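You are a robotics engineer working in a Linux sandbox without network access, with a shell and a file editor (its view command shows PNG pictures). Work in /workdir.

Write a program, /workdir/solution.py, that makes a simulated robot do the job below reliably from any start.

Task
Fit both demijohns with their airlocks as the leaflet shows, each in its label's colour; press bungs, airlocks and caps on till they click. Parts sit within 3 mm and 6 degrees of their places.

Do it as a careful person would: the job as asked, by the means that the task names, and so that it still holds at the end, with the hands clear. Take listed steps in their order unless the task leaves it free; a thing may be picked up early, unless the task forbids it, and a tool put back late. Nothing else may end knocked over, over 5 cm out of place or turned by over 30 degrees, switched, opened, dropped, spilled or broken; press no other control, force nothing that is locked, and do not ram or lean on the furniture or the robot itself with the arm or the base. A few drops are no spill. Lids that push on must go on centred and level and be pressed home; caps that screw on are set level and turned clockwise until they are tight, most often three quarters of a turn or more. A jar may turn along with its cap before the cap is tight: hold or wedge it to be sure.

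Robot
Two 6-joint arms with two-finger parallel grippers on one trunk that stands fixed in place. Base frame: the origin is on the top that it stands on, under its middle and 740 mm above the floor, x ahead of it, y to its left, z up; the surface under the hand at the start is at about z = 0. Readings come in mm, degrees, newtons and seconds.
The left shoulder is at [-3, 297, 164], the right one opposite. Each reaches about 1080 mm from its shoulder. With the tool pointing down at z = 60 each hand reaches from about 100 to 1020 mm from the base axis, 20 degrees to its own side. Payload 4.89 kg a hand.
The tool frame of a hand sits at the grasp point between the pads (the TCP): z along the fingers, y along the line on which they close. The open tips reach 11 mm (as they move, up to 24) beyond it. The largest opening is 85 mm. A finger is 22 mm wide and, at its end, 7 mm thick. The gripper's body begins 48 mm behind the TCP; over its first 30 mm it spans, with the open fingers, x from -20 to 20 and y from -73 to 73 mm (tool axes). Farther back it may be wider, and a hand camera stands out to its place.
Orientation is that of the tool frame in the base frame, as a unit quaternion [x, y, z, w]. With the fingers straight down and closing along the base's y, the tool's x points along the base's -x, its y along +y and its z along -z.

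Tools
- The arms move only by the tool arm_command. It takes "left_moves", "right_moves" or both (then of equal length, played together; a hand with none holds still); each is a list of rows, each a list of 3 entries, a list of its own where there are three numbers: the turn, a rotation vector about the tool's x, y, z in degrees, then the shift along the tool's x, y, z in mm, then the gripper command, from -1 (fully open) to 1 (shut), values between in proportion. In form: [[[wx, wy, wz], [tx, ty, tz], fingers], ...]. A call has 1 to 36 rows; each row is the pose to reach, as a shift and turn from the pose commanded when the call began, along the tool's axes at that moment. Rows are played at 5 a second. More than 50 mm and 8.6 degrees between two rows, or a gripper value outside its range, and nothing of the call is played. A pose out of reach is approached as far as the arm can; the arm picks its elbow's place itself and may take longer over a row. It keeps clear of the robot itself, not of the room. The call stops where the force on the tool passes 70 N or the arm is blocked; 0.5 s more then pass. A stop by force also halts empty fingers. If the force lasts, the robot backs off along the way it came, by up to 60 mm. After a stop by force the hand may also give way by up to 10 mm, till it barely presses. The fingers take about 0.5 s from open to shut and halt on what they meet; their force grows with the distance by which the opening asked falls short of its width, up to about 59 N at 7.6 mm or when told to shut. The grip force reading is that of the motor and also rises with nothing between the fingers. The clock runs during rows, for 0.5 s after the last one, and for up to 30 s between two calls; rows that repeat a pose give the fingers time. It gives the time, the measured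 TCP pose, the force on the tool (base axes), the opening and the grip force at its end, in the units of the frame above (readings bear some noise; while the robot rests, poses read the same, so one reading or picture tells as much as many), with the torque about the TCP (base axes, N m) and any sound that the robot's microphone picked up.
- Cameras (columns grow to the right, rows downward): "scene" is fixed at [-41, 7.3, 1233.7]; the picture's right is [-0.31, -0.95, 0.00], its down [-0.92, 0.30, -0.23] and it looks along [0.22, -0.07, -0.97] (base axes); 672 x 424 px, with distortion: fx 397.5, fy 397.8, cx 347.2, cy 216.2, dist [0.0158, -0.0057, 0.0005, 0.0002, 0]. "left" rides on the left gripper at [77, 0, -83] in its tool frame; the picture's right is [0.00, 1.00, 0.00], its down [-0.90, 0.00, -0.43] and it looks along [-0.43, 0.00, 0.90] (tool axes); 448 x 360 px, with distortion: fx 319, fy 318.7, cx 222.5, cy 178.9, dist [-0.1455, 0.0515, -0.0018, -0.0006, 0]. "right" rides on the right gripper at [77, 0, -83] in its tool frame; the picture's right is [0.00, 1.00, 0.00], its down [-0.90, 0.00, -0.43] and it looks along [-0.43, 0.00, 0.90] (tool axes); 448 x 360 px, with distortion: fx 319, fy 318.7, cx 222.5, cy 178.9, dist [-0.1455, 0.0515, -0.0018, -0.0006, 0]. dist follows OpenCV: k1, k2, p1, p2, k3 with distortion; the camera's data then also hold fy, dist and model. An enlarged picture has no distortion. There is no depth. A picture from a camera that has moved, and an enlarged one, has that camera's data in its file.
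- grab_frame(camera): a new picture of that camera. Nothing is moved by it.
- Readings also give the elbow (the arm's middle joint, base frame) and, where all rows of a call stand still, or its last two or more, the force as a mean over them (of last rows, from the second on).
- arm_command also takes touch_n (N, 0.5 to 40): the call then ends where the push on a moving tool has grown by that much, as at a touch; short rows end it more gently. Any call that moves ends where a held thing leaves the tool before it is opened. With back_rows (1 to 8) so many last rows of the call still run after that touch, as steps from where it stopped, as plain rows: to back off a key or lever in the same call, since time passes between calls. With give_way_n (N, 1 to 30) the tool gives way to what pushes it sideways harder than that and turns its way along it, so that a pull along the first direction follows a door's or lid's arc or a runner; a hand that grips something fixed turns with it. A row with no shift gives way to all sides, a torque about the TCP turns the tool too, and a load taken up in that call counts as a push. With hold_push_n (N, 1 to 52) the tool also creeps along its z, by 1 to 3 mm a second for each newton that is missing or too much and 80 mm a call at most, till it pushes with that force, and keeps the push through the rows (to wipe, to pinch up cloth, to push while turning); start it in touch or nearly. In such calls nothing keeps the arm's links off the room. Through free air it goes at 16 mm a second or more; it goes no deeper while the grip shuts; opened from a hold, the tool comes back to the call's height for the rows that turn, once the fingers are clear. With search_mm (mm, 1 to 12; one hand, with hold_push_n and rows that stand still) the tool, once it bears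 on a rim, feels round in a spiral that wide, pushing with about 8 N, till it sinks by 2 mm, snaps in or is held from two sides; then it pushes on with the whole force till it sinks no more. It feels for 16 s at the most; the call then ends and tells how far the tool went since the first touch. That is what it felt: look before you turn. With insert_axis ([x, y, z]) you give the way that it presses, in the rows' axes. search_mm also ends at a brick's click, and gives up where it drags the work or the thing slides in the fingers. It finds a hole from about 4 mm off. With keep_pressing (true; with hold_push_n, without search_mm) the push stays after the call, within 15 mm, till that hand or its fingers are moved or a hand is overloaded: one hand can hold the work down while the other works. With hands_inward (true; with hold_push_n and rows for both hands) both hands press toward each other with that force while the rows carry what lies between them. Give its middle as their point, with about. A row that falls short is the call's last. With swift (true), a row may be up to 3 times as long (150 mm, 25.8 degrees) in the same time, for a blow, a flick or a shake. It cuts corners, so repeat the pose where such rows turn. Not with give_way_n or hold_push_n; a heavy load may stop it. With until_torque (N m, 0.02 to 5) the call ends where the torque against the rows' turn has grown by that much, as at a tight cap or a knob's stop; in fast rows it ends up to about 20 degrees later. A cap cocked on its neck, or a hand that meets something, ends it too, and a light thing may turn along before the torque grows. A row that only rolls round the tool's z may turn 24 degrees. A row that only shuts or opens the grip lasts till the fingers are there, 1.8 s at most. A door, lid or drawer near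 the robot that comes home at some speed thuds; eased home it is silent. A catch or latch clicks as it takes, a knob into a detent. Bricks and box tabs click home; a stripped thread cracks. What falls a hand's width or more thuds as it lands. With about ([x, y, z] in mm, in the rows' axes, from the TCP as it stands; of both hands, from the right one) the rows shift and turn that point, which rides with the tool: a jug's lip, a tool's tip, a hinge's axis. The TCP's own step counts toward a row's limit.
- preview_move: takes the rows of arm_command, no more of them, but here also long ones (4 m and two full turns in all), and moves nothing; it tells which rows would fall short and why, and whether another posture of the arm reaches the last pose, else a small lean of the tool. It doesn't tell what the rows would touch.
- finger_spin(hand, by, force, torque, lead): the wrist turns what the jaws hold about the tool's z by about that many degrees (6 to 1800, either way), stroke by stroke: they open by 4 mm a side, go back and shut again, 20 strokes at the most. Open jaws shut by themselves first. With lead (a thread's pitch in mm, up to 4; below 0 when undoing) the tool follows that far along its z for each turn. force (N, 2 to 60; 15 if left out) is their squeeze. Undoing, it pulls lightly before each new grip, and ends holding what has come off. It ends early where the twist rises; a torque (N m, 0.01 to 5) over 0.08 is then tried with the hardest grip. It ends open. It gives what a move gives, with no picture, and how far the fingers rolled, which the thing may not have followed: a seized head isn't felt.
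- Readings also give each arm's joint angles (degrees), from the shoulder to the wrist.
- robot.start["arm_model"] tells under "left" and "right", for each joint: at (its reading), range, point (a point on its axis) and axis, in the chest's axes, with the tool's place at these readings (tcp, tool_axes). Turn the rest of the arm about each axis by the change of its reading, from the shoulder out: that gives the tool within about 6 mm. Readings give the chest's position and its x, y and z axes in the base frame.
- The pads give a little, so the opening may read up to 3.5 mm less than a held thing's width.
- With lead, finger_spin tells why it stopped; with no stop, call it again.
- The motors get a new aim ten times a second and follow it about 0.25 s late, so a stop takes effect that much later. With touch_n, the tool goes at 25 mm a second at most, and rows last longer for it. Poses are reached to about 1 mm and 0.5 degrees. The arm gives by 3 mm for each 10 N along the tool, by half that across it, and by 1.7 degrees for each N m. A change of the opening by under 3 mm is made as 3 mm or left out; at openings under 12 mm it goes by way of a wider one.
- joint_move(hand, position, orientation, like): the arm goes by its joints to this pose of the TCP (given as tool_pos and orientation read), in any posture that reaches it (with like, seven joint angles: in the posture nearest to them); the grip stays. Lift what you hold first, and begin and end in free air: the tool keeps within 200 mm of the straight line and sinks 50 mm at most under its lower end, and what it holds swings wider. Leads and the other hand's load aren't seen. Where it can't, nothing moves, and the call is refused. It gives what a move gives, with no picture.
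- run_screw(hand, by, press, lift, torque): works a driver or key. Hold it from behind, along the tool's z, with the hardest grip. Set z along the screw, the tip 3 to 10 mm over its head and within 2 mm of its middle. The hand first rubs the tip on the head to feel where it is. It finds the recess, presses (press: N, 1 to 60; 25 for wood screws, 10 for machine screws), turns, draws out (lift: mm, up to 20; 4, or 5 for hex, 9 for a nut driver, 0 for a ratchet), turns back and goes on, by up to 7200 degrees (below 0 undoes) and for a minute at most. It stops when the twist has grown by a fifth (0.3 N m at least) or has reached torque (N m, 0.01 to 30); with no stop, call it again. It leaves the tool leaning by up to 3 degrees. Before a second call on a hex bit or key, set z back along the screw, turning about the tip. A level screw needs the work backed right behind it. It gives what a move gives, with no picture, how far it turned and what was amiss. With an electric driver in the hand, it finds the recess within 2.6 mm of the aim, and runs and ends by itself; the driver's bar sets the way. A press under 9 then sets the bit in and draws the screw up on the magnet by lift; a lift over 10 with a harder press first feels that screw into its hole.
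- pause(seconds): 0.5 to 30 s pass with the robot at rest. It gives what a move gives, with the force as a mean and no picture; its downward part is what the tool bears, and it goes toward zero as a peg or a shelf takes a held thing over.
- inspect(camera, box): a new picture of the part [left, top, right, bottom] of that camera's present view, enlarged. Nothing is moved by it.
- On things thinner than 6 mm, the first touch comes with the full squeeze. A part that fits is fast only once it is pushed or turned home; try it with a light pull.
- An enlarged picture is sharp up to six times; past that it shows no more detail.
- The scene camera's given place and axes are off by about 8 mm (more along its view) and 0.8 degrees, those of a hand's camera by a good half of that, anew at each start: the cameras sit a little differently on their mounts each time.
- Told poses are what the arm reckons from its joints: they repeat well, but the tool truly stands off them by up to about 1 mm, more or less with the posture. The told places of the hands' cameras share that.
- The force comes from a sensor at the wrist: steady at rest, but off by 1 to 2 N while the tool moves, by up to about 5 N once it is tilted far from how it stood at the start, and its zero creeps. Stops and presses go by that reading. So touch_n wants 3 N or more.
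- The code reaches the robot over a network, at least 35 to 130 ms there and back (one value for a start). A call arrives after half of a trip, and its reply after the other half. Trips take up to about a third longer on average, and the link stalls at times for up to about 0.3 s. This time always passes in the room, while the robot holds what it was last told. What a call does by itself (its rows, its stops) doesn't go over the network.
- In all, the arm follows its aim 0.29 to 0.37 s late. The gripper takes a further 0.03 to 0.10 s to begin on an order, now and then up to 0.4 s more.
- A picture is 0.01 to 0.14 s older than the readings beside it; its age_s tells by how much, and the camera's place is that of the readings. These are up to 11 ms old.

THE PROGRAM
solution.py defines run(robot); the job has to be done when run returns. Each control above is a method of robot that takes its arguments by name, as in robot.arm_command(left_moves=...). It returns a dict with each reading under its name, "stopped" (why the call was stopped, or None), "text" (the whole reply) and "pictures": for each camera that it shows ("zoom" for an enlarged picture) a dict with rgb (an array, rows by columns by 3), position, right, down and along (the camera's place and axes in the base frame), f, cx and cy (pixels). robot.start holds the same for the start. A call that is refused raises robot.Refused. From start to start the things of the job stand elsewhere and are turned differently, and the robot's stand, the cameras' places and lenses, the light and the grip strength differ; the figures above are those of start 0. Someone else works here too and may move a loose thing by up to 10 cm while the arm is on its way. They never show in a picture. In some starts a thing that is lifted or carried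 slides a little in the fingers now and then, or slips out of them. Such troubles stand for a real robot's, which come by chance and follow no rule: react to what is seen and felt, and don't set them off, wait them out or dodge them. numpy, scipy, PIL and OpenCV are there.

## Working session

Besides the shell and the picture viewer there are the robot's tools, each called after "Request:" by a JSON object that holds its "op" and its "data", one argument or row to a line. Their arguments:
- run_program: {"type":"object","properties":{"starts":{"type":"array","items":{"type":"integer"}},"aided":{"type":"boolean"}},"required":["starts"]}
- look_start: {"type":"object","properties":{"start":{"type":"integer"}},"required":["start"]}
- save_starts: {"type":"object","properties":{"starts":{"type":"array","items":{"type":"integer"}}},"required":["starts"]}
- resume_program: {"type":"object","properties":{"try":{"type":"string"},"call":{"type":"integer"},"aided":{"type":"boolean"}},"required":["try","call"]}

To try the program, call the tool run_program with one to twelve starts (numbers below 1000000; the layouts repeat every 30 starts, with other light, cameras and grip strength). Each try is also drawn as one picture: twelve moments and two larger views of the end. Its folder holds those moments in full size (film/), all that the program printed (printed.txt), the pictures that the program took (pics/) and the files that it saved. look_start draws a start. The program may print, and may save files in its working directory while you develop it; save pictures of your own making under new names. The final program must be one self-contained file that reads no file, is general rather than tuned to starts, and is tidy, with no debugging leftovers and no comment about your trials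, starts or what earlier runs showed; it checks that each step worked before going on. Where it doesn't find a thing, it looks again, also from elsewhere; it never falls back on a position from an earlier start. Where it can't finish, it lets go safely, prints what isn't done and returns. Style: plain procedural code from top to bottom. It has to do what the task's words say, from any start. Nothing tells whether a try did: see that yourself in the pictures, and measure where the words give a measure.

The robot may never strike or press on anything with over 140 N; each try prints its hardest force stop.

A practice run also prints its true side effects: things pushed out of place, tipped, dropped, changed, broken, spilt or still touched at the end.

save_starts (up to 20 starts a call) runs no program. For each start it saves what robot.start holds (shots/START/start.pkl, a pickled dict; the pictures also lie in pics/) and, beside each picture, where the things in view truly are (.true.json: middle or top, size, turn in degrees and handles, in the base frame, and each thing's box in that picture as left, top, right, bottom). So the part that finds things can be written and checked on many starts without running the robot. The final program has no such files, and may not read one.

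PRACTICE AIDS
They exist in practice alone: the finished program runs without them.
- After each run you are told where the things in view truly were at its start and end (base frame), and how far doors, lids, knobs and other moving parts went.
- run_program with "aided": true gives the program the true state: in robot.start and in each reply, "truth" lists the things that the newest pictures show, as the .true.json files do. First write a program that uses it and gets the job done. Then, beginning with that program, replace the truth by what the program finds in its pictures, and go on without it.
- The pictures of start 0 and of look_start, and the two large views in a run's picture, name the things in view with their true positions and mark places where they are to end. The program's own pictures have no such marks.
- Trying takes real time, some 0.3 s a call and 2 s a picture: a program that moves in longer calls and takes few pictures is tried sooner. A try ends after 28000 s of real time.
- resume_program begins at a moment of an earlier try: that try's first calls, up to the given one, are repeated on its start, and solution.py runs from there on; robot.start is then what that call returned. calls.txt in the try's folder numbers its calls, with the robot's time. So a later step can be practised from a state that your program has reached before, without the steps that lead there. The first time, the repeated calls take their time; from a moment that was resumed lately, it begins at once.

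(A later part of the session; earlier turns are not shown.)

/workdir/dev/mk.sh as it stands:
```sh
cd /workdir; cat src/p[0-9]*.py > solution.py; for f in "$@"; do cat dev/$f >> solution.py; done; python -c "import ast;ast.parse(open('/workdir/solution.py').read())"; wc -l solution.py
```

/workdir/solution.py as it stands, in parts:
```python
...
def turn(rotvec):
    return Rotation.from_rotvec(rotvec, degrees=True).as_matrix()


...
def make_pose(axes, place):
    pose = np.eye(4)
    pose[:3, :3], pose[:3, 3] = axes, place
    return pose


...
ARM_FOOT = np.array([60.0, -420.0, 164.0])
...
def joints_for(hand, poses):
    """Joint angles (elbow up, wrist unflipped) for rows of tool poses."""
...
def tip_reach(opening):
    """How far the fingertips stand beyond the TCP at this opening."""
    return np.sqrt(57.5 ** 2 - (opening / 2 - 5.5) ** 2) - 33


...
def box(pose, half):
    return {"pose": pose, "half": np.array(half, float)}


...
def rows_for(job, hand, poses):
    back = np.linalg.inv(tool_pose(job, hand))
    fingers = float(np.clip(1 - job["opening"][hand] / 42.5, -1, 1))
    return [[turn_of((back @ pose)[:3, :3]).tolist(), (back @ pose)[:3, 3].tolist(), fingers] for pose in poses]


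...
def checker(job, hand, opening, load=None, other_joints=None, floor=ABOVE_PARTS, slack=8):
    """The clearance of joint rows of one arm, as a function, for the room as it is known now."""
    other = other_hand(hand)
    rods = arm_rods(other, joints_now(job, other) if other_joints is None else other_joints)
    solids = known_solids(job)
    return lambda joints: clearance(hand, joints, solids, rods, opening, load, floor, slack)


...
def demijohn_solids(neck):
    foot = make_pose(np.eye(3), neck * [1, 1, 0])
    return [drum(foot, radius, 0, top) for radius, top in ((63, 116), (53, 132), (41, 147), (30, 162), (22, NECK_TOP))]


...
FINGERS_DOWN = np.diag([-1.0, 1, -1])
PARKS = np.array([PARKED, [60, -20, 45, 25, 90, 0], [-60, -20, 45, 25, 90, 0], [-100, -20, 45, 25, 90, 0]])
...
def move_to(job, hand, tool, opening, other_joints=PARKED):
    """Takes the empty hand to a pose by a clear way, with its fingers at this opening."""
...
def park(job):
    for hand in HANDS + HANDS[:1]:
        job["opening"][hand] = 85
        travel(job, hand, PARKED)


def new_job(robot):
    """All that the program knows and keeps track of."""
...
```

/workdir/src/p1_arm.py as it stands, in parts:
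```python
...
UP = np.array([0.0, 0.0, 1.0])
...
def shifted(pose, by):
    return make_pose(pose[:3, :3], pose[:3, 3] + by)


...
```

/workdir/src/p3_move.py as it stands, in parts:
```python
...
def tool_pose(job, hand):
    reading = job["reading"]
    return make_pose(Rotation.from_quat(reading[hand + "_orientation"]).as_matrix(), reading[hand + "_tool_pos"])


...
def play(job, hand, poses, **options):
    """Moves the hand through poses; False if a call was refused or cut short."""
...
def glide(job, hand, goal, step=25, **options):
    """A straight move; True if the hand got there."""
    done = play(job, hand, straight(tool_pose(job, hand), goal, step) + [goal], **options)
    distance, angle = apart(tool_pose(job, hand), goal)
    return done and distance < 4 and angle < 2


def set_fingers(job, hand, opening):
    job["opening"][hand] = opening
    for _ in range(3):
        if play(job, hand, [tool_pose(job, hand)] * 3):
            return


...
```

Request:
{"op": "run_program", "data": {
  "starts": [3000,3001,3002,3003,3004,3005]
}}

```text
start 3000: the program ran to its end; ended at 556 s after 252 calls; force stops 0; side effects: none; picture: runs/043_start3000/film.png
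truly, at the start (base frame, mm): bubble cup middle [166.0, 84.0, 18.0], turned 65.0 degrees; bubble cup middle [158.0, 203.0, 18.0], turned -47.0 degrees; red bung middle [100.0, 147.0, 15.0], turned -97.0 degrees; red airlock middle [294.0, -396.0, 18.0], turned 118.0 degrees; red airlock cap middle [425.0, -277.0, 6.0], turned -5.0 degrees; green bung middle [281.0, 457.0, 15.0], turned 180.0 degrees; green airlock middle [218.0, -431.0, 18.0], turned 13.0 degrees; green airlock cap middle [452.0, -361.0, 6.0], turned -17.0 degrees; airlock leaflet middle [620.0, 298.0, 133.0], turned -92.0 degrees
truly, at the end (base frame, mm): bubble cup middle [319.0, 116.0, 241.0], turned 77.0 degrees; bubble cup middle [320.0, -55.0, 241.0], turned 44.0 degrees; red bung middle [320.0, 115.0, 197.0], turned -75.0 degrees; red airlock middle [320.0, 115.0, 229.0], turned -130.0 degrees; red airlock cap middle [320.0, 115.0, 266.0], turned 24.0 degrees; green bung middle [320.0, -55.0, 197.0], turned -174.0 degrees; green airlock middle [320.0, -55.0, 229.0], turned -141.0 degrees; green airlock cap middle [320.0, -55.0, 266.0], turned 32.0 degrees
Both demijohns are fitted.

start 3001: the program ran to its end; ended at 639 s after 285 calls; force stops 0; side effects: none; picture: runs/043_start3001/film.png
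truly, at the start (base frame, mm): bubble cup middle [216.0, 82.0, 18.0], turned 16.0 degrees; bubble cup middle [227.0, -29.0, 18.0], turned 83.0 degrees; red bung middle [426.0, 292.0, 15.0], turned -123.0 degrees; red airlock cap middle [207.0, -178.0, 6.0], turned -140.0 degrees; green bung middle [422.0, 190.0, 15.0], turned -153.0 degrees; green airlock middle [398.0, -244.0, 39.0], turned -117.0 degrees; green airlock cap middle [108.0, -197.0, 6.0], turned -59.0 degrees; airlock leaflet middle [621.0, 203.0, 133.0], turned -96.0 degrees; bung block middle [310.0, 190.0, 10.0], turned -90.0 degrees
truly, at the end (base frame, mm): bubble cup middle [320.0, -155.0, 241.0], turned 7.0 degrees; bubble cup middle [320.0, 15.0, 241.0], turned 77.0 degrees; red bung middle [320.0, 15.0, 197.0], turned -176.0 degrees; red airlock middle [320.0, 15.0, 229.0], turned -31.0 degrees; red airlock cap middle [320.0, 15.0, 266.0], turned -81.0 degrees; green bung middle [320.0, -155.0, 197.0], turned -179.0 degrees; green airlock middle [320.0, -155.0, 229.0], turned -122.0 degrees; green airlock cap middle [320.0, -155.0, 267.0], turned -85.0 degrees
Both demijohns are fitted.

start 3002: the program ran to its end; ended at 620 s after 255 calls; force stops 0; side effects: none; picture: runs/043_start3002/film.png
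truly, at the start (base frame, mm): bubble cup middle [360.0, 213.0, 18.0], turned 176.0 degrees; bubble cup middle [400.0, 374.0, 18.0], turned 106.0 degrees; red bung middle [326.0, 481.0, 15.0], turned -127.0 degrees; red airlock middle [358.0, -341.0, 18.0], turned -35.0 degrees; red airlock cap middle [209.0, -410.0, 6.0], turned 117.0 degrees; green bung middle [275.0, 214.0, 16.0], turned 113.0 degrees; green airlock middle [202.0, -83.0, 18.0], turned 143.0 degrees; green airlock cap middle [200.0, -201.0, 6.0], turned 86.0 degrees; airlock leaflet middle [618.0, 304.0, 133.0], turned -103.0 degrees; airlock block middle [310.0, -230.0, 14.0], turned -90.0 degrees; bung block middle [310.0, 290.0, 10.0], turned -90.0 degrees
truly, at the end (base frame, mm): bubble cup middle [320.0, 115.0, 241.0], turned 179.0 degrees; bubble cup middle [320.0, -53.0, 241.0], turned 45.0 degrees; red bung middle [320.0, 115.0, 197.0], turned 161.0 degrees; red airlock middle [320.0, 115.0, 229.0], turned -124.0 degrees; red airlock cap middle [320.0, 115.0, 266.0], turned -7.0 degrees; green bung middle [320.0, -55.0, 197.0], turned 125.0 degrees; green airlock middle [320.0, -55.0, 229.0], turned -149.0 degrees; green airlock cap middle [320.0, -55.0, 266.0], turned 91.0 degrees
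Both demijohns are fitted.

start 3003: the program ran to its end; ended at 651 s after 271 calls; force stops 0; side effects: none; picture: runs/043_start3003/film.png
truly, at the start (base frame, mm): bubble cup middle [177.0, 234.0, 18.0], turned -120.0 degrees; bubble cup middle [168.0, 77.0, 18.0], turned 132.0 degrees; red bung middle [256.0, 427.0, 15.0], turned 114.0 degrees; red airlock middle [383.0, -160.0, 21.0], turned -138.0 degrees; red airlock cap middle [378.0, -372.0, 6.0], turned 165.0 degrees; green bung middle [210.0, 161.0, 15.0], turned -8.0 degrees; green airlock middle [201.0, -11.0, 18.0], turned -15.0 degrees; green airlock cap middle [204.0, -373.0, 6.0], turned 53.0 degrees; airlock leaflet middle [601.0, 317.0, 133.0], turned -69.0 degrees; airlock block middle [310.0, -230.0, 14.0], turned -90.0 degrees
truly, at the end (base frame, mm): bubble cup middle [320.0, -55.0, 241.0], turned 74.0 degrees; bubble cup middle [319.0, 115.0, 241.0], turned 153.0 degrees; red bung middle [320.0, 115.0, 197.0], turned 45.0 degrees; red airlock middle [320.0, 115.0, 229.0], turned -74.0 degrees; red airlock cap middle [320.0, 115.0, 266.0], turned -131.0 degrees; green bung middle [320.0, -55.0, 197.0], turned -77.0 degrees; green airlock middle [320.0, -55.0, 229.0], turned -35.0 degrees; green airlock cap middle [320.0, -55.0, 266.0], turned -102.0 degrees
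Both demijohns are fitted.

start 3004: the program ran to its end; ended at 804 s after 319 calls; force stops 0; side effects: none; picture: runs/043_start3004/film.png
truly, at the start (base frame, mm): bubble cup middle [186.0, 213.0, 18.0], turned 138.0 degrees; bubble cup middle [453.0, 261.0, 18.0], turned -94.0 degrees; red bung middle [409.0, 430.0, 15.0], turned 78.0 degrees; red airlock middle [449.0, -174.0, 18.0], turned -19.0 degrees; red airlock cap middle [318.0, -323.0, 6.0], turned -140.0 degrees; green bung middle [272.0, 393.0, 15.0], turned -16.0 degrees; green airlock middle [341.0, -166.0, 18.0], turned 0.0 degrees; airlock leaflet middle [586.0, 306.0, 133.0], turned -91.0 degrees; bung block middle [310.0, 290.0, 10.0], turned -90.0 degrees; airlock block middle [310.0, -230.0, 14.0], turned -90.0 degrees
truly, at the end (base frame, mm): bubble cup middle [321.0, 115.0, 241.0], turned 133.0 degrees; bubble cup middle [320.0, -56.0, 241.0], turned -140.0 degrees; red bung middle [320.0, 115.0, 197.0], turned 22.0 degrees; red airlock middle [320.0, 115.0, 229.0], turned 123.0 degrees; red airlock cap middle [320.0, 115.0, 266.0], turned -86.0 degrees; green bung middle [320.0, -55.0, 197.0], turned 15.0 degrees; green airlock middle [320.0, -55.0, 229.0], turned -3.0 degrees; green airlock cap middle [320.0, -55.0, 266.0], turned 16.0 degrees
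Both demijohns are fitted.

start 3005: the program ran to its end; ended at 615 s after 261 calls; force stops 0; side effects: none; picture: runs/043_start3005/film.png
truly, at the start (base frame, mm): bubble cup middle [250.0, 384.0, 18.0], turned -176.0 degrees; bubble cup middle [230.0, 427.0, 18.0], turned 51.0 degrees; red bung middle [441.0, 244.0, 15.0], turned -108.0 degrees; red airlock middle [206.0, -330.0, 18.0], turned 49.0 degrees; red airlock cap middle [438.0, -46.0, 6.0], turned 53.0 degrees; green bung middle [468.0, 36.0, 15.0], turned -158.0 degrees; green airlock middle [313.0, -339.0, 18.0], turned 133.0 degrees; green airlock cap middle [200.0, 53.0, 6.0], turned 38.0 degrees; airlock leaflet middle [659.0, 313.0, 133.0], turned -81.0 degrees; airlock block middle [310.0, -230.0, 14.0], turned -90.0 degrees; bung block middle [310.0, 290.0, 10.0], turned -90.0 degrees
truly, at the end (base frame, mm): bubble cup middle [319.0, 114.0, 241.0], turned 168.0 degrees; bubble cup middle [320.0, -54.0, 241.0], turned 177.0 degrees; red bung middle [320.0, 115.0, 197.0], turned -115.0 degrees; red airlock middle [320.0, 115.0, 229.0], turned -116.0 degrees; red airlock cap middle [320.0, 115.0, 266.0], turned 83.0 degrees; green bung middle [320.0, -55.0, 197.0], turned -163.0 degrees; green airlock middle [320.0, -55.0, 229.0], turned -70.0 degrees; green airlock cap middle [320.0, -55.0, 266.0], turned 43.0 degrees
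Both demijohns are fitted.
```

```bash
cd /workdir; tail -22 runs/043_start3001/calls.txt; tail -12 runs/043_start3000/calls.txt; grep -h "green airlock cap\|red airlock cap" -r runs/04*/printed.txt | head -3
```

```text
264 597.2 s arm_command
265 598.8 s arm_command
266 602.9 s arm_command
267 603.0 s inspect
268 608.5 s arm_command
269 608.5 s inspect
270 610.2 s arm_command
271 610.3 s inspect
272 613.0 s arm_command
273 613.1 s inspect
274 616.7 s arm_command
275 616.8 s inspect
276 617.9 s arm_command
277 620.3 s arm_command
278 623.7 s arm_command
279 625.2 s arm_command
280 627.1 s arm_command
281 629.2 s arm_command
282 631.8 s arm_command
283 633.9 s arm_command
284 635.6 s arm_command
285 638.7 s arm_command
241 532.1 s arm_command
242 535.6 s arm_command
243 537.0 s arm_command
244 538.9 s arm_command
245 540.4 s arm_command
246 543.1 s arm_command
247 545.2 s arm_command
248 547.0 s arm_command
249 548.9 s arm_command
250 550.8 s arm_command
251 552.4 s arm_command
252 556.1 s arm_command
```

View /workdir/runs/043_start3001/film.png

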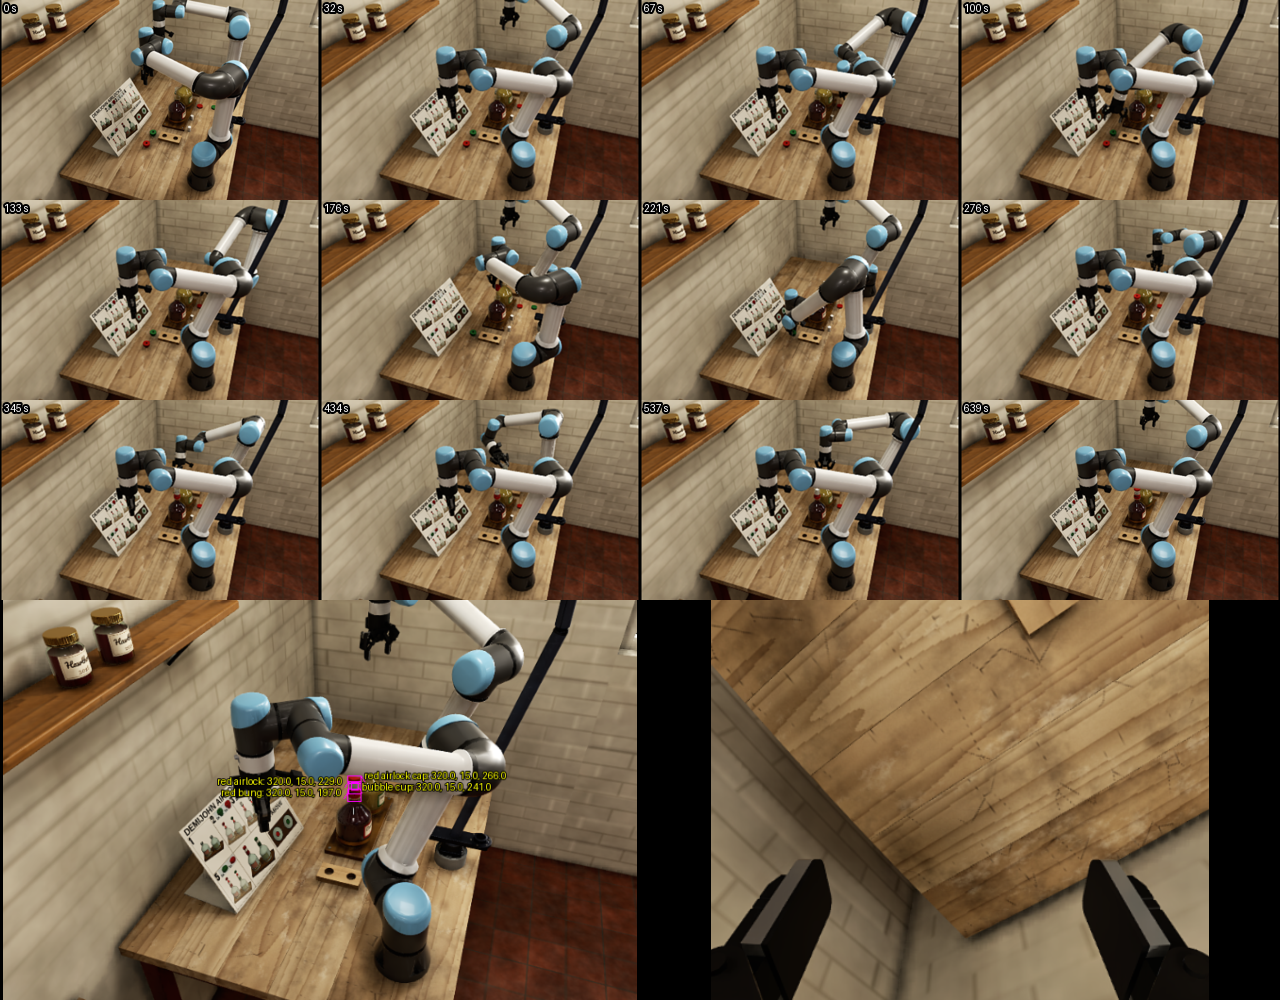

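```bash
cd /workdir; cat src/p1_arm.py src/p2_room.py src/p3_move.py > solution.py; cat >> solution.py <<'E'

def show(job, tag):
    r=job["reading"]; t=[t for t in job["robot"].grab_frame(camera="right").get("truth",[]) if "green airlock" in t["name"]]
    print(tag, r["clock"], r["right_tool_pos"], r["right_grip_width"], r["right_contact_force"], (r.get("stopped") or "")[:70], [l for l in r["text"].splitlines() if l.startswith("heard")], [(x["name"],x["centre"],x["tilt"]) for x in t])
def run(robot):
    job={"robot":robot,"reading":robot.start,"clicked":False,"opening":{"left":85,"right":20}}
    hand="right"
    show(job,"start")
    for f in (10,18,26,34,42):
        play(job, hand, [tool_pose(job,hand)]*6, hold_push_n=f)
        show(job,f)
    glide(job,hand,shifted(tool_pose(job,hand),50*UP)); show(job,"up")
E
```

```text
(no output)
```

Request:
{"op": "resume_program", "data": {
  "try": "043_start3001",
  "call": 283,
  "aided": true
}}

```text
start 3001: the program ran to its end; ended at 645 s after 13 calls; force stops 0; side effects: none; picture: runs/044_start3001/film.png
truly, at the start (base frame, mm): bubble cup middle [216.0, 82.0, 18.0], turned 16.0 degrees; bubble cup middle [227.0, -29.0, 18.0], turned 83.0 degrees; red bung middle [426.0, 292.0, 15.0], turned -123.0 degrees; red airlock cap middle [207.0, -178.0, 6.0], turned -140.0 degrees; green bung middle [422.0, 190.0, 15.0], turned -153.0 degrees; green airlock middle [398.0, -244.0, 39.0], turned -117.0 degrees; green airlock cap middle [108.0, -197.0, 6.0], turned -59.0 degrees; airlock leaflet middle [621.0, 203.0, 133.0], turned -96.0 degrees; bung block middle [310.0, 190.0, 10.0], turned -90.0 degrees
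truly, at the end (base frame, mm): bubble cup middle [320.0, -155.0, 241.0], turned 7.0 degrees; bubble cup middle [320.0, 15.0, 241.0], turned 77.0 degrees; red bung middle [320.0, 15.0, 197.0], turned -176.0 degrees; red airlock middle [320.0, 15.0, 229.0], turned -31.0 degrees; red airlock cap middle [320.0, 15.0, 266.0], turned -81.0 degrees; green bung middle [320.0, -155.0, 197.0], turned -179.0 degrees; green airlock middle [320.0, -155.0, 229.0], turned -122.0 degrees; green airlock cap middle [320.0, -155.0, 267.0], turned -85.0 degrees; airlock block middle [310.0, -330.0, 14.0], turned -90.0 degrees
start 633.9 [320.4, -154.5, 297.5] 20.1 [-0.2, -0.3, 1.5] stopped in row 7 (right hand): the force on the tool changed by as muc [] [('green airlock', [320.0, -155.0, 229.0], 0), ('green airlock cap', [320.0, -155.0, 267.0], 0)]
10 635.8 [320.4, -154.5, 297.4] 20.1 [-1.8, -0.6, 10.8]  [] [('green airlock', [320.0, -155.0, 229.0], 0), ('green airlock cap', [320.0, -155.0, 267.0], 0)]
18 637.8 [320.4, -154.5, 297.3] 20.4 [-3.1, -1.6, 18.5]  [] [('green airlock', [320.0, -155.0, 229.0], 0), ('green airlock cap', [320.0, -155.0, 267.0], 0)]
26 639.7 [320.5, -154.5, 297.2] 20.4 [-4.5, -2.4, 26.0]  [] [('green airlock', [320.0, -155.0, 229.0], 0), ('green airlock cap', [320.0, -155.0, 267.0], 0)]
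34 641.7 [320.5, -154.6, 297.2] 20.4 [-5.8, -3.2, 33.7]  [] [('green airlock', [320.0, -155.0, 229.0], 0), ('green airlock cap', [320.0, -155.0, 267.0], 0)]
42 643.6 [320.5, -154.6, 297.1] 20.7 [-6.8, -3.8, 41.2]  [] [('green airlock', [320.0, -155.0, 229.0], 0), ('green airlock cap', [320.0, -155.0, 267.0], 0)]
up 645.1 [320.6, -154.4, 330.3] 20.1 [-0.2, -0.2, 0.3]  [] [('green airlock', [320.0, -155.0, 229.0], 0), ('green airlock cap', [320.0, -155.0, 267.0], 0)]
```

```bash
cd /workdir; cat src/p1_arm.py src/p2_room.py src/p3_move.py > solution.py; cat >> solution.py <<'E'

def run(robot):
    r=robot.start
    print(r["right_tool_pos"], r["right_grip_width"], r["right_contact_force"], r["text"][-420:])
    print([t for t in robot.grab_frame(camera="right").get("truth",[]) if "green airlock" in t["name"]])
E
python3 - <<'E'
import glob,re
n=0
for f in sorted(glob.glob('/workdir/runs/0[34][0-9]_start*/log.txt')):
    L=open(f).read().splitlines(); cur=None; seg=[]
    for l in L:
        if 'fit >' in l: cur=l.split('fit >')[1].strip(); seg=[]
        seg.append(l)
        if 'fit ===' in l and 'cap True' in l:
            sn=[i for i,x in enumerate(seg) if 'snap' in x or 'click' in x]; lo=[i for i,x in enumerate(seg) if 'lower above' in x]
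            n+=1
            if sn and lo and sn[-1]<lo[-1]: print(f.split('/')[-2],cur,[re.sub(' +',' ',seg[i])[:70] for i in (sn[-1],lo[-2] if len(lo)>1 else lo[-1],lo[-1])],seg[-2][10:40])
print(n)
E
```

```text
042_start112 red cap ['[ 594.0] !! call 243 stopped in row 3 (right hand): it sank and bears ', '[ 591.4] lower above 6.7 w 41.1 F [0.0, -0.5, -0.1] #242 cpu 0.0', '[ 604.4] lower above -0.0 w 20.0 F [0.3, -0.5, 0.4] #248 cpu 0.0']  press_home -0.023642591866064
125
```

Request:
{"op": "resume_program", "data": {
  "try": "043_start3001",
  "call": 278,
  "aided": true
}}

```text
start 3001: the program ran to its end; ended at 624 s after 1 calls; force stops 0; side effects: sr green lid is still touched; picture: runs/045_start3001/film.png
truly, at the start (base frame, mm): bubble cup middle [216.0, 82.0, 18.0], turned 16.0 degrees; bubble cup middle [227.0, -29.0, 18.0], turned 83.0 degrees; red bung middle [426.0, 292.0, 15.0], turned -123.0 degrees; red airlock cap middle [207.0, -178.0, 6.0], turned -140.0 degrees; green bung middle [422.0, 190.0, 15.0], turned -153.0 degrees; green airlock middle [398.0, -244.0, 39.0], turned -117.0 degrees; green airlock cap middle [108.0, -197.0, 6.0], turned -59.0 degrees; airlock leaflet middle [621.0, 203.0, 133.0], turned -96.0 degrees; bung block middle [310.0, 190.0, 10.0], turned -90.0 degrees
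truly, at the end (base frame, mm): bubble cup middle [320.0, 15.0, 241.0], turned 77.0 degrees; red bung middle [320.0, 15.0, 197.0], turned -176.0 degrees; red airlock middle [320.0, 15.0, 229.0], turned -31.0 degrees; red airlock cap middle [320.0, 15.0, 266.0], turned -81.0 degrees; green bung middle [320.0, -155.0, 197.0], turned -179.0 degrees; green airlock middle [320.0, -155.0, 229.0], turned -122.0 degrees; green airlock cap middle [320.0, -155.0, 267.0], turned -85.0 degrees; airlock block middle [310.0, -330.0, 14.0], turned -90.0 degrees; bung block middle [310.0, 190.0, 10.0], turned -90.0 degrees
[322.9, -153.7, 287.9] 41.7 [-1.4, -0.6, 2.4] ht_joint angles: [25.3, -9.7, 0.0, 104.9, 79.9, 91.3, -4.5]
right_elbow: [-8.1, -443.9, 583.0]
right joints allow a turn about the tool's z of: [180.0, -170.0]
chest position: [0.1, 0.1, 164.1]
chest axes: [[1.0, 0.0, 0.0], [0.0, 1.0, 0.0], [0.0, 0.0, 1.0]]
stopped in row 14 (right hand): the force on the tool changed by as much as was asked; the commanded pose now lies on the row's line, as far along as the tool got
[{'name': 'green airlock', 'centre': [320.0, -155.0, 229.0], 'size': [36.0, 36.0, 78.0], 'yaw': -122.0, 'tilt': 0, 'foot_top_z': [190.0, 268.0]}, {'name': 'green airlock cap', 'centre': [320.0, -155.0, 267.0], 'size': [42.0, 42.0, 12.0], 'yaw': -85.0, 'tilt': 0, 'foot_top_z': [261.0, 273.0]}]
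```

```bash
cd /workdir; cat src/p1_arm.py src/p2_room.py src/p3_move.py > solution.py; cat >> solution.py <<'E'

def show(job, tag):
    r=job["reading"]; t=[t for t in job["robot"].grab_frame(camera="right").get("truth",[]) if "green airlock cap" in t["name"]]
    print(tag, r["clock"], r["right_tool_pos"], r["right_grip_width"], r["right_contact_force"], (r.get("stopped") or "")[:70], [l for l in r["text"].splitlines() if "heard" in l], [(x["name"],x["centre"],x["tilt"]) for x in t])
def run(robot):
    job={"robot":robot,"reading":robot.start,"clicked":False,"opening":{"left":85,"right":35}}
    hand="right"
    print([k for k in robot.start if not k.startswith(("left","right"))])
    show(job,"start")
    for k in range(3):
        play(job,hand,[shifted(tool_pose(job,hand),1.5*UP)]*3); show(job,"pull")
E
sed -n 236,264p runs/043_start3001/calls.txt | tr '\n' ';'
```

```text
236 541.5 s arm_command;237 541.6 s inspect;238 544.8 s arm_command;239 547.9 s arm_command;240 550.0 s arm_command;241 552.1 s arm_command;242 553.7 s arm_command;243 556.9 s arm_command;244 556.9 s inspect;245 562.2 s arm_command;246 562.2 s inspect;247 567.8 s arm_command;248 567.8 s inspect;249 569.9 s arm_command;250 570.0 s inspect;251 572.7 s arm_command;252 572.8 s inspect;253 576.4 s arm_command;254 576.4 s inspect;255 577.6 s arm_command;256 580.0 s arm_command;257 583.5 s arm_command;258 584.9 s arm_command;259 586.8 s arm_command;260 588.7 s arm_command;261 591.4 s arm_command;262 593.4 s arm_command;263 595.3 s arm_command;264 597.2 s arm_command;
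```

Request:
{"op": "resume_program", "data": {
  "try": "043_start3001",
  "call": 278,
  "aided": true
}}

```text
start 3001: the program ran to its end; ended at 628 s after 7 calls; force stops 0; side effects: sr green lid is still touched; picture: runs/046_start3001/film.png
truly, at the start (base frame, mm): bubble cup middle [216.0, 82.0, 18.0], turned 16.0 degrees; bubble cup middle [227.0, -29.0, 18.0], turned 83.0 degrees; red bung middle [426.0, 292.0, 15.0], turned -123.0 degrees; red airlock cap middle [207.0, -178.0, 6.0], turned -140.0 degrees; green bung middle [422.0, 190.0, 15.0], turned -153.0 degrees; green airlock middle [398.0, -244.0, 39.0], turned -117.0 degrees; green airlock cap middle [108.0, -197.0, 6.0], turned -59.0 degrees; airlock leaflet middle [621.0, 203.0, 133.0], turned -96.0 degrees; bung block middle [310.0, 190.0, 10.0], turned -90.0 degrees
truly, at the end (base frame, mm): bubble cup middle [320.0, 15.0, 241.0], turned 77.0 degrees; red bung middle [320.0, 15.0, 197.0], turned -176.0 degrees; red airlock middle [320.0, 15.0, 229.0], turned -31.0 degrees; red airlock cap middle [320.0, 15.0, 266.0], turned -81.0 degrees; green bung middle [320.0, -155.0, 197.0], turned -179.0 degrees; green airlock middle [320.0, -155.0, 229.0], turned -122.0 degrees; green airlock cap middle [320.0, -155.0, 271.0], turned -85.0 degrees; airlock block middle [310.0, -330.0, 14.0], turned -90.0 degrees; bung block middle [310.0, 190.0, 10.0], turned -90.0 degrees
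['stopped', 'text', 'clock', 'chest position', 'chest axes', 'stopped in row 14 (right hand)', 'truth', 'pictures', 'arm_model']
start 623.7 [322.9, -153.7, 287.9] 41.7 [-1.4, -0.6, 2.4] stopped in row 14 (right hand): the force on the tool changed by as mu [] [('green airlock cap', [320.0, -155.0, 267.0], 0)]
pull 625.1 [322.9, -153.6, 288.8] 41.7 [-1.0, -0.2, 1.1]  [] [('green airlock cap', [320.0, -155.0, 268.0], 0)]
pull 626.4 [322.6, -153.6, 291.1] 41.7 [-0.6, -0.2, 1.1]  [] [('green airlock cap', [320.0, -155.0, 270.0], 0)]
pull 627.8 [322.7, -153.5, 291.9] 41.7 [-0.6, -0.3, 1.1]  [] [('green airlock cap', [320.0, -155.0, 271.0], 0)]
```

```bash
cd /workdir; cat src/p1_arm.py src/p2_room.py src/p3_move.py > solution.py; cat >> solution.py <<'E'

def show(job, tag):
    r=job["reading"]; t=[t for t in job["robot"].grab_frame(camera="right").get("truth",[]) if "green airlock cap" in t["name"]]
    print(tag, r["clock"], r["right_tool_pos"], r["right_grip_width"], r["right_contact_force"], (r.get("stopped") or "")[:70], [l for l in r["text"].splitlines() if "heard" in l], [(x["name"],x["centre"],x["tilt"]) for x in t])
def run(robot):
    job={"robot":robot,"reading":robot.start,"clicked":False,"opening":{"left":85,"right":20}}
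    hand="right"
    glide(job,hand,shifted(tool_pose(job,hand),-20*UP),step=3,touch_n=4); show(job,"touch")
    p=tool_pose(job,hand)
    glide(job,hand,shifted(p,15*UP)); set_fingers(job,hand,60)
    glide(job,hand,shifted(p,-13*UP),touch_n=5); set_fingers(job,hand,35); show(job,"grip")
    for k in range(3):
        play(job,hand,[shifted(tool_pose(job,hand),1.0*UP)]*3); show(job,"pull")
E
```

```text
(no output)
```

Request:
{"op": "resume_program", "data": {
  "try": "043_start3001",
  "call": 282,
  "aided": true
}}

```text
start 3001: the program ran to its end; ended at 646 s after 13 calls; force stops 0; side effects: sr green lid is still touched; picture: runs/047_start3001/film.png
truly, at the start (base frame, mm): bubble cup middle [216.0, 82.0, 18.0], turned 16.0 degrees; bubble cup middle [227.0, -29.0, 18.0], turned 83.0 degrees; red bung middle [426.0, 292.0, 15.0], turned -123.0 degrees; red airlock cap middle [207.0, -178.0, 6.0], turned -140.0 degrees; green bung middle [422.0, 190.0, 15.0], turned -153.0 degrees; green airlock middle [398.0, -244.0, 39.0], turned -117.0 degrees; green airlock cap middle [108.0, -197.0, 6.0], turned -59.0 degrees; airlock leaflet middle [621.0, 203.0, 133.0], turned -96.0 degrees; bung block middle [310.0, 190.0, 10.0], turned -90.0 degrees
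truly, at the end (base frame, mm): bubble cup middle [320.0, -155.0, 241.0], turned 7.0 degrees; bubble cup middle [320.0, 15.0, 241.0], turned 77.0 degrees; red bung middle [320.0, 15.0, 197.0], turned -176.0 degrees; red airlock middle [320.0, 15.0, 229.0], turned -31.0 degrees; red airlock cap middle [320.0, 15.0, 266.0], turned -81.0 degrees; green bung middle [320.0, -155.0, 197.0], turned -179.0 degrees; green airlock middle [320.0, -155.0, 229.0], turned -122.0 degrees; green airlock cap middle [320.0, -155.0, 267.0], turned -85.0 degrees; airlock block middle [310.0, -330.0, 14.0], turned -90.0 degrees; bung block middle [310.0, 190.0, 10.0], turned -90.0 degrees
touch 633.9 [320.4, -154.4, 297.5] 20.1 [-0.3, -0.4, 1.7] stopped in row 7 (right hand): the force on the tool changed by as muc [] [('green airlock cap', [320.0, -155.0, 267.0], 0)]
grip 640.6 [320.8, -154.6, 285.2] 41.7 [-0.1, 0.0, 1.1]  [] [('green airlock cap', [320.0, -155.0, 267.0], 0)]
pull 642.9 [320.8, -154.7, 285.2] 41.7 [-0.2, 0.4, 0.8]  [] [('green airlock cap', [320.0, -155.0, 267.0], 0)]
pull 644.2 [320.8, -154.7, 285.3] 41.7 [0.0, 0.3, -2.6]  [] [('green airlock cap', [320.0, -155.0, 267.0], 0)]
pull 645.6 [320.8, -154.7, 285.3] 41.7 [-0.1, 0.4, -6.0]  [] [('green airlock cap', [320.0, -155.0, 267.0], 0)]
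```

```bash
cd /workdir; sh dev/mk.sh; md5sum solution.py
```

```text
1909 solution.py
134ebec2f49d8f24afb2b90379445f4f  solution.py
```

Request:
{"op": "run_program", "data": {
  "starts": [3006,3007,3008,3009,3010,3011]
}}

```text
start 3006: the program ran to its end; ended at 821 s after 301 calls; force stops 0; side effects: none; picture: runs/048_start3006/film.png
truly, at the start (base frame, mm): bubble cup middle [221.0, 90.0, 18.0], turned -120.0 degrees; bubble cup middle [284.0, 300.0, 18.0], turned -71.0 degrees; red bung middle [294.0, 368.0, 15.0], turned 158.0 degrees; red airlock middle [128.0, -67.0, 18.0], turned 24.0 degrees; red airlock cap middle [446.0, -394.0, 6.0], turned -40.0 degrees; green bung middle [118.0, 167.0, 15.0], turned -139.0 degrees; green airlock middle [190.0, -160.0, 18.0], turned 4.0 degrees; green airlock cap middle [295.0, -419.0, 6.0], turned -104.0 degrees; airlock block middle [310.0, -330.0, 14.0], turned -90.0 degrees; bung block middle [310.0, 190.0, 10.0], turned -90.0 degrees; airlock leaflet middle [632.0, 348.0, 133.0], turned -73.0 degrees
truly, at the end (base frame, mm): bubble cup middle [187.0, 142.0, 18.0], turned -121.0 degrees; bubble cup middle [320.0, 14.0, 241.0], turned -120.0 degrees; red bung middle [320.0, 15.0, 197.0], turned 121.0 degrees; red airlock middle [320.0, 15.0, 229.0], turned 132.0 degrees; red airlock cap middle [320.0, 15.0, 266.0], turned 36.0 degrees; green bung middle [320.0, -155.0, 197.0], turned -149.0 degrees; green airlock middle [133.0, -344.0, 18.0], turned -128.0 degrees; green airlock cap middle [295.0, -419.0, 6.0], turned -104.0 degrees
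Not done: airlock on the green demijohn, cup on the green demijohn, cap on the green demijohn

start 3007: the program ran to its end; ended at 603 s after 266 calls; force stops 0; side effects: none; picture: runs/048_start3007/film.png
truly, at the start (base frame, mm): bubble cup middle [406.0, 362.0, 18.0], turned -166.0 degrees; bubble cup middle [397.0, 161.0, 18.0], turned 76.0 degrees; red bung middle [458.0, 137.0, 15.0], turned -56.0 degrees; red airlock middle [415.0, -101.0, 21.0], turned 54.0 degrees; green bung middle [265.0, 327.0, 15.0], turned 24.0 degrees; green airlock middle [491.0, -385.0, 18.0], turned 141.0 degrees; green airlock cap middle [147.0, -245.0, 6.0], turned 138.0 degrees; airlock leaflet middle [626.0, 362.0, 133.0], turned -84.0 degrees; bung block middle [310.0, 240.0, 10.0], turned -90.0 degrees; airlock block middle [310.0, -280.0, 14.0], turned -90.0 degrees
truly, at the end (base frame, mm): bubble cup middle [319.0, -104.0, 241.0], turned 109.0 degrees; bubble cup middle [320.0, 65.0, 241.0], turned 59.0 degrees; red bung middle [320.0, 65.0, 197.0], turned -59.0 degrees; red airlock middle [320.0, 65.0, 229.0], turned -128.0 degrees; red airlock cap middle [320.0, 65.0, 266.0], turned -58.0 degrees; green bung middle [320.0, -105.0, 197.0], turned 72.0 degrees; green airlock middle [320.0, -105.0, 229.0], turned -147.0 degrees; green airlock cap middle [320.0, -105.0, 266.0], turned -129.0 degrees; airlock leaflet middle [626.0, 362.0, 133.0], turned -84.0 degrees
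Both demijohns are fitted.

start 3008: the program ran to its end; ended at 721 s after 288 calls; force stops 0; side effects: none; picture: runs/048_start3008/film.png
truly, at the start (base frame, mm): bubble cup middle [271.0, 298.0, 18.0], turned 88.0 degrees; bubble cup middle [400.0, 261.0, 18.0], turned 97.0 degrees; red bung middle [114.0, 281.0, 15.0], turned -54.0 degrees; red airlock middle [156.0, -237.0, 18.0], turned -83.0 degrees; red airlock cap middle [443.0, -401.0, 6.0], turned 128.0 degrees; green bung middle [192.0, -108.0, 15.0], turned 83.0 degrees; green airlock middle [280.0, -261.0, 18.0], turned -174.0 degrees; green airlock cap middle [222.0, -451.0, 6.0], turned 34.0 degrees; airlock block middle [310.0, -330.0, 14.0], turned -90.0 degrees; airlock leaflet middle [578.0, 214.0, 133.0], turned -86.0 degrees; bung block middle [310.0, 190.0, 10.0], turned -90.0 degrees
truly, at the end (base frame, mm): bubble cup middle [320.0, -154.0, 241.0], turned 147.0 degrees; bubble cup middle [321.0, 15.0, 241.0], turned 55.0 degrees; red bung middle [320.0, 15.0, 197.0], turned -63.0 degrees; red airlock middle [320.0, 15.0, 229.0], turned -16.0 degrees; red airlock cap middle [320.0, 15.0, 266.0], turned -169.0 degrees; green bung middle [320.0, -155.0, 197.0], turned 94.0 degrees; green airlock middle [320.0, -155.0, 229.0], turned 4.0 degrees; green airlock cap middle [320.0, -155.0, 266.0], turned -12.0 degrees
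Both demijohns are fitted.

start 3009: the program ran to its end; ended at 873 s after 364 calls; force stops 0; side effects: none; picture: runs/048_start3009/film.png
truly, at the start (base frame, mm): bubble cup middle [243.0, 220.0, 18.0], turned 107.0 degrees; bubble cup middle [336.0, 480.0, 18.0], turned -161.0 degrees; red airlock middle [291.0, -334.0, 18.0], turned -11.0 degrees; red airlock cap middle [490.0, -236.0, 6.0], turned 12.0 degrees; green bung middle [435.0, 352.0, 15.0], turned 59.0 degrees; green airlock middle [450.0, -176.0, 18.0], turned -178.0 degrees; green airlock cap middle [72.0, -184.0, 6.0], turned 136.0 degrees; airlock leaflet middle [615.0, 384.0, 133.0], turned -101.0 degrees; airlock block middle [310.0, -230.0, 14.0], turned -90.0 degrees
truly, at the end (base frame, mm): bubble cup middle [320.0, -55.0, 241.0], turned 16.0 degrees; bubble cup middle [320.0, 116.0, 241.0], turned 30.0 degrees; red bung middle [320.0, 115.0, 197.0], turned 68.0 degrees; red airlock middle [320.0, 115.0, 229.0], turned -122.0 degrees; red airlock cap middle [320.0, 115.0, 266.0], turned 32.0 degrees; green bung middle [320.0, -55.0, 197.0], turned 45.0 degrees; green airlock middle [320.0, -55.0, 229.0], turned -143.0 degrees; green airlock cap middle [320.0, -55.0, 266.0], turned 121.0 degrees; airlock leaflet middle [615.0, 384.0, 133.0], turned -101.0 degrees
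Both demijohns are fitted.

start 3010: the program ran to its end; ended at 815 s after 340 calls; force stops 1, the hardest at 84 N; side effects: none; picture: runs/048_start3010/film.png
truly, at the start (base frame, mm): bubble cup middle [210.0, 110.0, 18.0], turned -74.0 degrees; bubble cup middle [167.0, 278.0, 18.0], turned -49.0 degrees; red bung middle [288.0, 313.0, 15.0], turned -63.0 degrees; red airlock cap middle [502.0, -120.0, 6.0], turned 60.0 degrees; green bung middle [466.0, 4.0, 15.0], turned -101.0 degrees; green airlock middle [199.0, -216.0, 18.0], turned 12.0 degrees; green airlock cap middle [438.0, -329.0, 6.0], turned -165.0 degrees; airlock leaflet middle [565.0, 365.0, 133.0], turned -102.0 degrees; airlock block middle [310.0, -330.0, 14.0], turned -90.0 degrees; bung block middle [310.0, 190.0, 10.0], turned -90.0 degrees
truly, at the end (base frame, mm): bubble cup middle [320.0, -154.0, 241.0], turned -88.0 degrees; bubble cup middle [320.0, 16.0, 241.0], turned 136.0 degrees; red bung middle [320.0, 15.0, 197.0], turned -105.0 degrees; red airlock middle [320.0, 15.0, 229.0], turned -132.0 degrees; red airlock cap middle [320.0, 15.0, 266.0], turned 61.0 degrees; green bung middle [320.0, -155.0, 197.0], turned -101.0 degrees; green airlock middle [320.0, -155.0, 229.0], turned -104.0 degrees; green airlock cap middle [320.0, -155.0, 266.0], turned -136.0 degrees; airlock leaflet middle [565.0, 365.0, 133.0], turned -102.0 degrees
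Both demijohns are fitted.

start 3011: the program ran to its end; ended at 862 s after 360 calls; force stops 0; side effects: none; picture: runs/048_start3011/film.png
truly, at the start (base frame, mm): bubble cup middle [209.0, 169.0, 18.0], turned 125.0 degrees; bubble cup middle [202.0, 278.0, 18.0], turned -149.0 degrees; red bung middle [186.0, 102.0, 15.0], turned 116.0 degrees; red airlock middle [193.0, -41.0, 18.0], turned 108.0 degrees; red airlock cap middle [144.0, -203.0, 6.0], turned -106.0 degrees; green bung middle [384.0, 339.0, 15.0], turned 131.0 degrees; green airlock middle [315.0, -507.0, 18.0], turned 38.0 degrees; green airlock cap middle [432.0, -197.0, 6.0], turned -150.0 degrees; airlock leaflet middle [568.0, 378.0, 133.0], turned -92.0 degrees; bung block middle [310.0, 190.0, 10.0], turned -90.0 degrees
truly, at the end (base frame, mm): bubble cup middle [320.0, 15.0, 241.0], turned 109.0 degrees; bubble cup middle [321.0, -154.0, 241.0], turned 62.0 degrees; red bung middle [320.0, 15.0, 197.0], turned 100.0 degrees; red airlock middle [320.0, 15.0, 229.0], turned 175.0 degrees; red airlock cap middle [320.0, 15.0, 266.0], turned 123.0 degrees; green bung middle [320.0, -155.0, 197.0], turned 70.0 degrees; green airlock middle [320.0, -155.0, 229.0], turned -149.0 degrees; green airlock cap middle [320.0, -155.0, 266.0], turned -138.0 degrees; airlock leaflet middle [568.0, 378.0, 133.0], turned -92.0 degrees
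Both demijohns are fitted.
```

```bash
cd /workdir; ls runs/048_start3006/pics | grep png | tr '\n' ' '; cat > dev/m1.py <<'E'
import sys,glob,cv2,numpy as np
run,lo,hi=sys.argv[1],int(sys.argv[2]),int(sys.argv[3])
fs=[f for f in sorted(glob.glob(f'/workdir/runs/{run}/pics/*.png')) if lo<=int(f.split('/')[-1][:3])<=hi]
ims=[]
for f in fs[:30]:
    im=cv2.resize(cv2.imread(f),(256,206)); t=f.split('/')[-1][:-4]
    cv2.putText(im,t,(4,16),0,0.5,(0,0,0),3);cv2.putText(im,t,(4,16),0,0.5,(0,255,255),1);ims.append(im)
while len(ims)%6: ims.append(ims[0]*0)
cv2.imwrite('/workdir/pics/a.png',np.vstack([np.hstack(ims[k:k+6]) for k in range(0,len(ims),6)]))
print(len(fs))
E
python3 dev/m1.py 048_start3006 120 260
```

```text
000_left.png 000_right.png 000_scene.png 005_left.png 008_left.png 010_left.png 013_left.png 015_left.png 019_right.png 022_right.png 024_right.png 027_right.png 029_right.png 032_zoom.png 034_zoom.png 037_zoom.png 040_zoom.png 042_zoom.png 045_zoom.png 048_zoom.png 050_zoom.png 053_zoom.png 056_zoom.png 059_zoom.png 061_zoom.png 064_zoom.png 067_zoom.png 070_zoom.png 072_zoom.png 075_zoom.png 077_zoom.png 080_zoom.png 081_zoom.png 083_zoom.png 086_zoom.png 088_zoom.png 090_zoom.png 092_zoom.png 112_zoom.png 114_zoom.png 116_zoom.png 119_zoom.png 121_zoom.png 123_zoom.png 141_zoom.png 143_zoom.png 145_zoom.png 147_zoom.png 150_zoom.png 152_zoom.png 171_zoom.png 173_zoom.png 176_zoom.png 178_zoom.png 180_zoom.png 183_zoom.png 185_zoom.png 188_zoom.png 190_zoom.png 193_zoom.png 195_zoom.png 197_zoom.png 199_zoom.png 202_zoom.png 204_zoom.png 206_zoom.png 208_zoom.png 211_zoom.png 213_zoom.png 215_zoom.png 217_zoom.png 219_zoom.png 221_zoom.png 224_zoom.png 226_zoom.png 228_zoom.png 230_zoom.png 232_zoom.png 235_zoom.png 237_zoom.png 239_zoom.png 241_zoom.png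 243_zoom.png 246_zoom.png 248_zoom.png 250_zoom.png 252_zoom.png 254_zoom.png 256_zoom.png 259_zoom.png 261_zoom.png 263_zoom.png 265_zoom.png 267_zoom.png 269_zoom.png 272_zoom.png 274_zoom.png 276_zoom.png 278_zoom.png 280_zoom.png 282_zoom.png 284_zoom.png 287_zoom.png 289_zoom.png 291_zoom.png 293_zoom.png 295_zoom.png 298_zoom.png 300_zoom.png 304_zoom.png 306_zoom.png 317_zoom.png 322_zoom.png 325_zoom.png 327_zoom.png 329_zoom.png 331_zoom.png 333_zoom.png 48
```

View /workdir/pics/a.png

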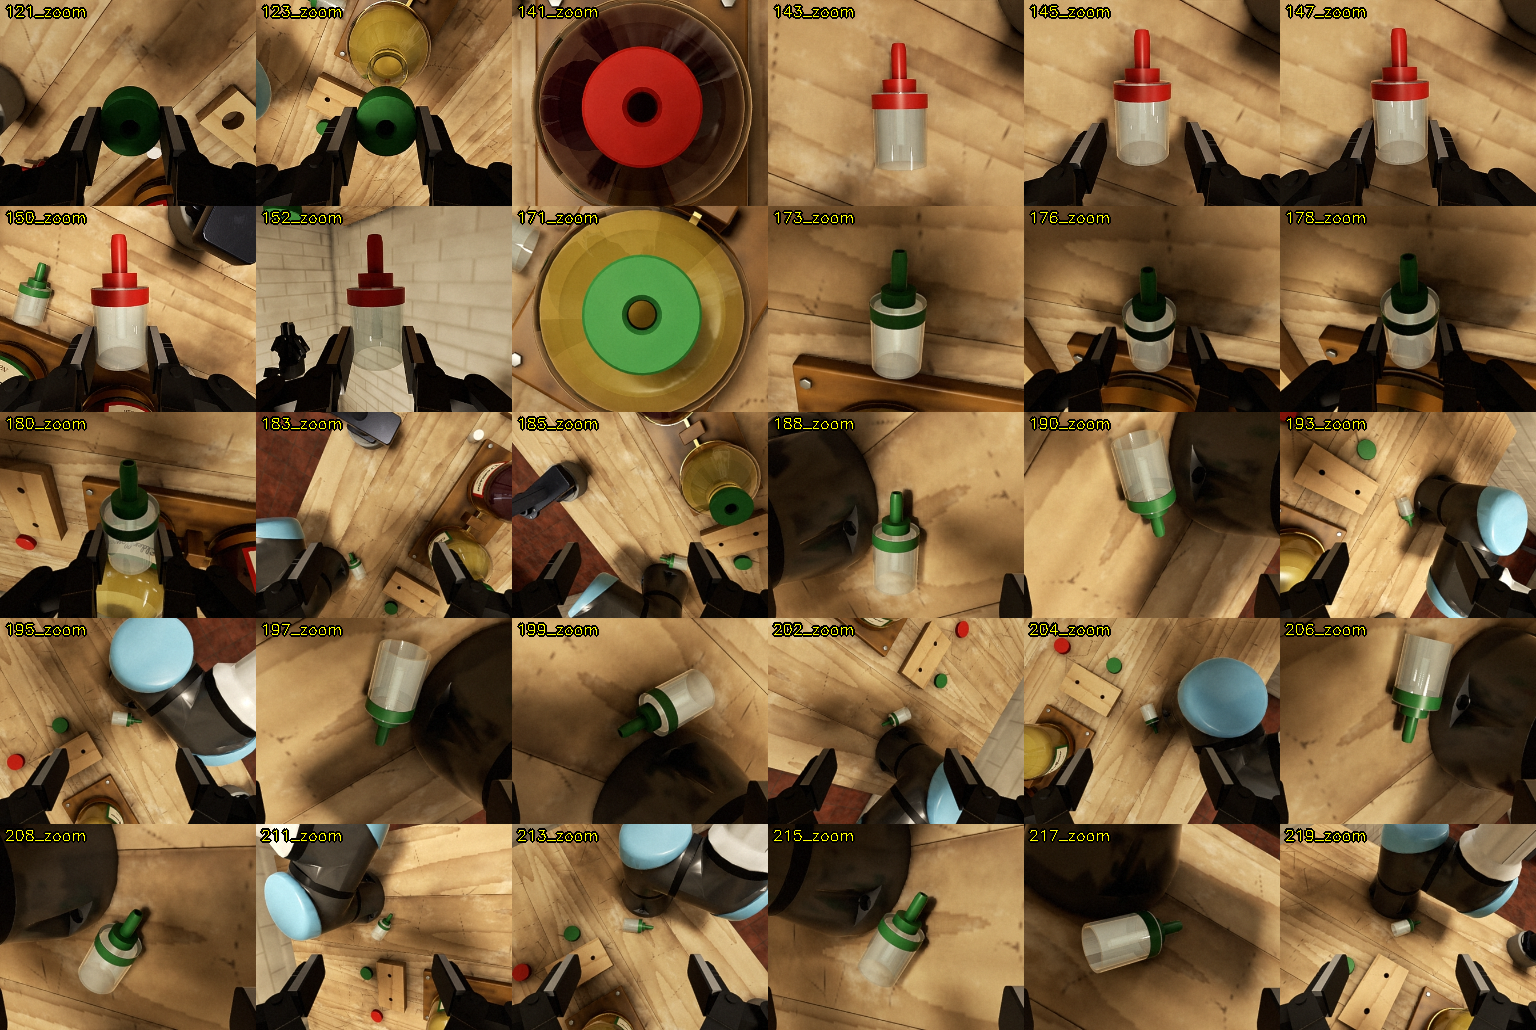

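```bash
cd /workdir; grep -l "preview_move" dev/*.py | head; sed -n 160,172p runs/048_start3006/calls.txt | tr '\n' ';'; cat src/p[0-9]*.py > solution.py; cat >> solution.py <<'E'

def run(robot):
    np.set_printoptions(precision=1, suppress=True)
    job = new_job(robot)
    job["tall"] = [s for y in (15, -155) for s in demijohn_solids(np.array([320., y, 260]))] + [box(make_pose(np.eye(3), [640, 340, 0]), [130, 220, 275])]
    park(job)
    foot = ARM_FOOT * [1, 1, 0]
    for hand, az, lean, roll in [("left", 46, 0, 90), ("left", 46, 20, 90), ("left", 46, 40, 90), ("left", 46, 40, 0), ("left", 90, 40, 90), ("right", 46, 40, 90), ("right", 46, 55, 90)]:
        out = turn([0, 0, az]) @ [1, 0, 0]
        done = False
        for flip in (0, 180):
            axes = turn([0, 0, az]) @ turn([0, lean, 0]) @ turn([0, 0, roll + flip]) @ FINGERS_DOWN
            tool_at = lambda r: make_pose(axes, foot + r * out + 45 * UP - axes @ [0, 0, tip_reach(0)])
            for pk in PARKS:
                q = joints_for(hand, [tool_at(r) for r in range(175, 75, -2)])
                room, own = checker(job, hand, 0, None, pk, 0)(q)
                if own[0] < 3 or room[0] < 3: continue
                if not move_to(job, hand, tool_at(175), 0, pk): continue
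                rs = list(range(150, 78, -2))
                t = robot.preview_move(**{hand + "_moves": rows_for(job, hand, [tool_at(r) for r in rs])})["text"]
                print(hand, az, lean, roll + flip, pk[0], "model limit", 175 - 2 * int(np.argmax(own < 0)), "|", t[:330].replace("\n", " "))
                done = True
                break
            if done: break
        if not done: print(hand, az, lean, roll, "no start")
E
```

```text
dev/ex3.py
dev/ex4.py
dev/ex8.py
dev/t11.py
dev/t12.py
160 406.7 s arm_command;161 406.8 s inspect;162 411.4 s arm_command;163 411.5 s inspect;164 415.4 s arm_command;165 415.5 s inspect;166 440.0 s arm_command;167 440.1 s inspect;168 444.2 s arm_command;169 444.3 s inspect;170 447.6 s arm_command;171 447.6 s inspect;172 454.0 s arm_command;
```

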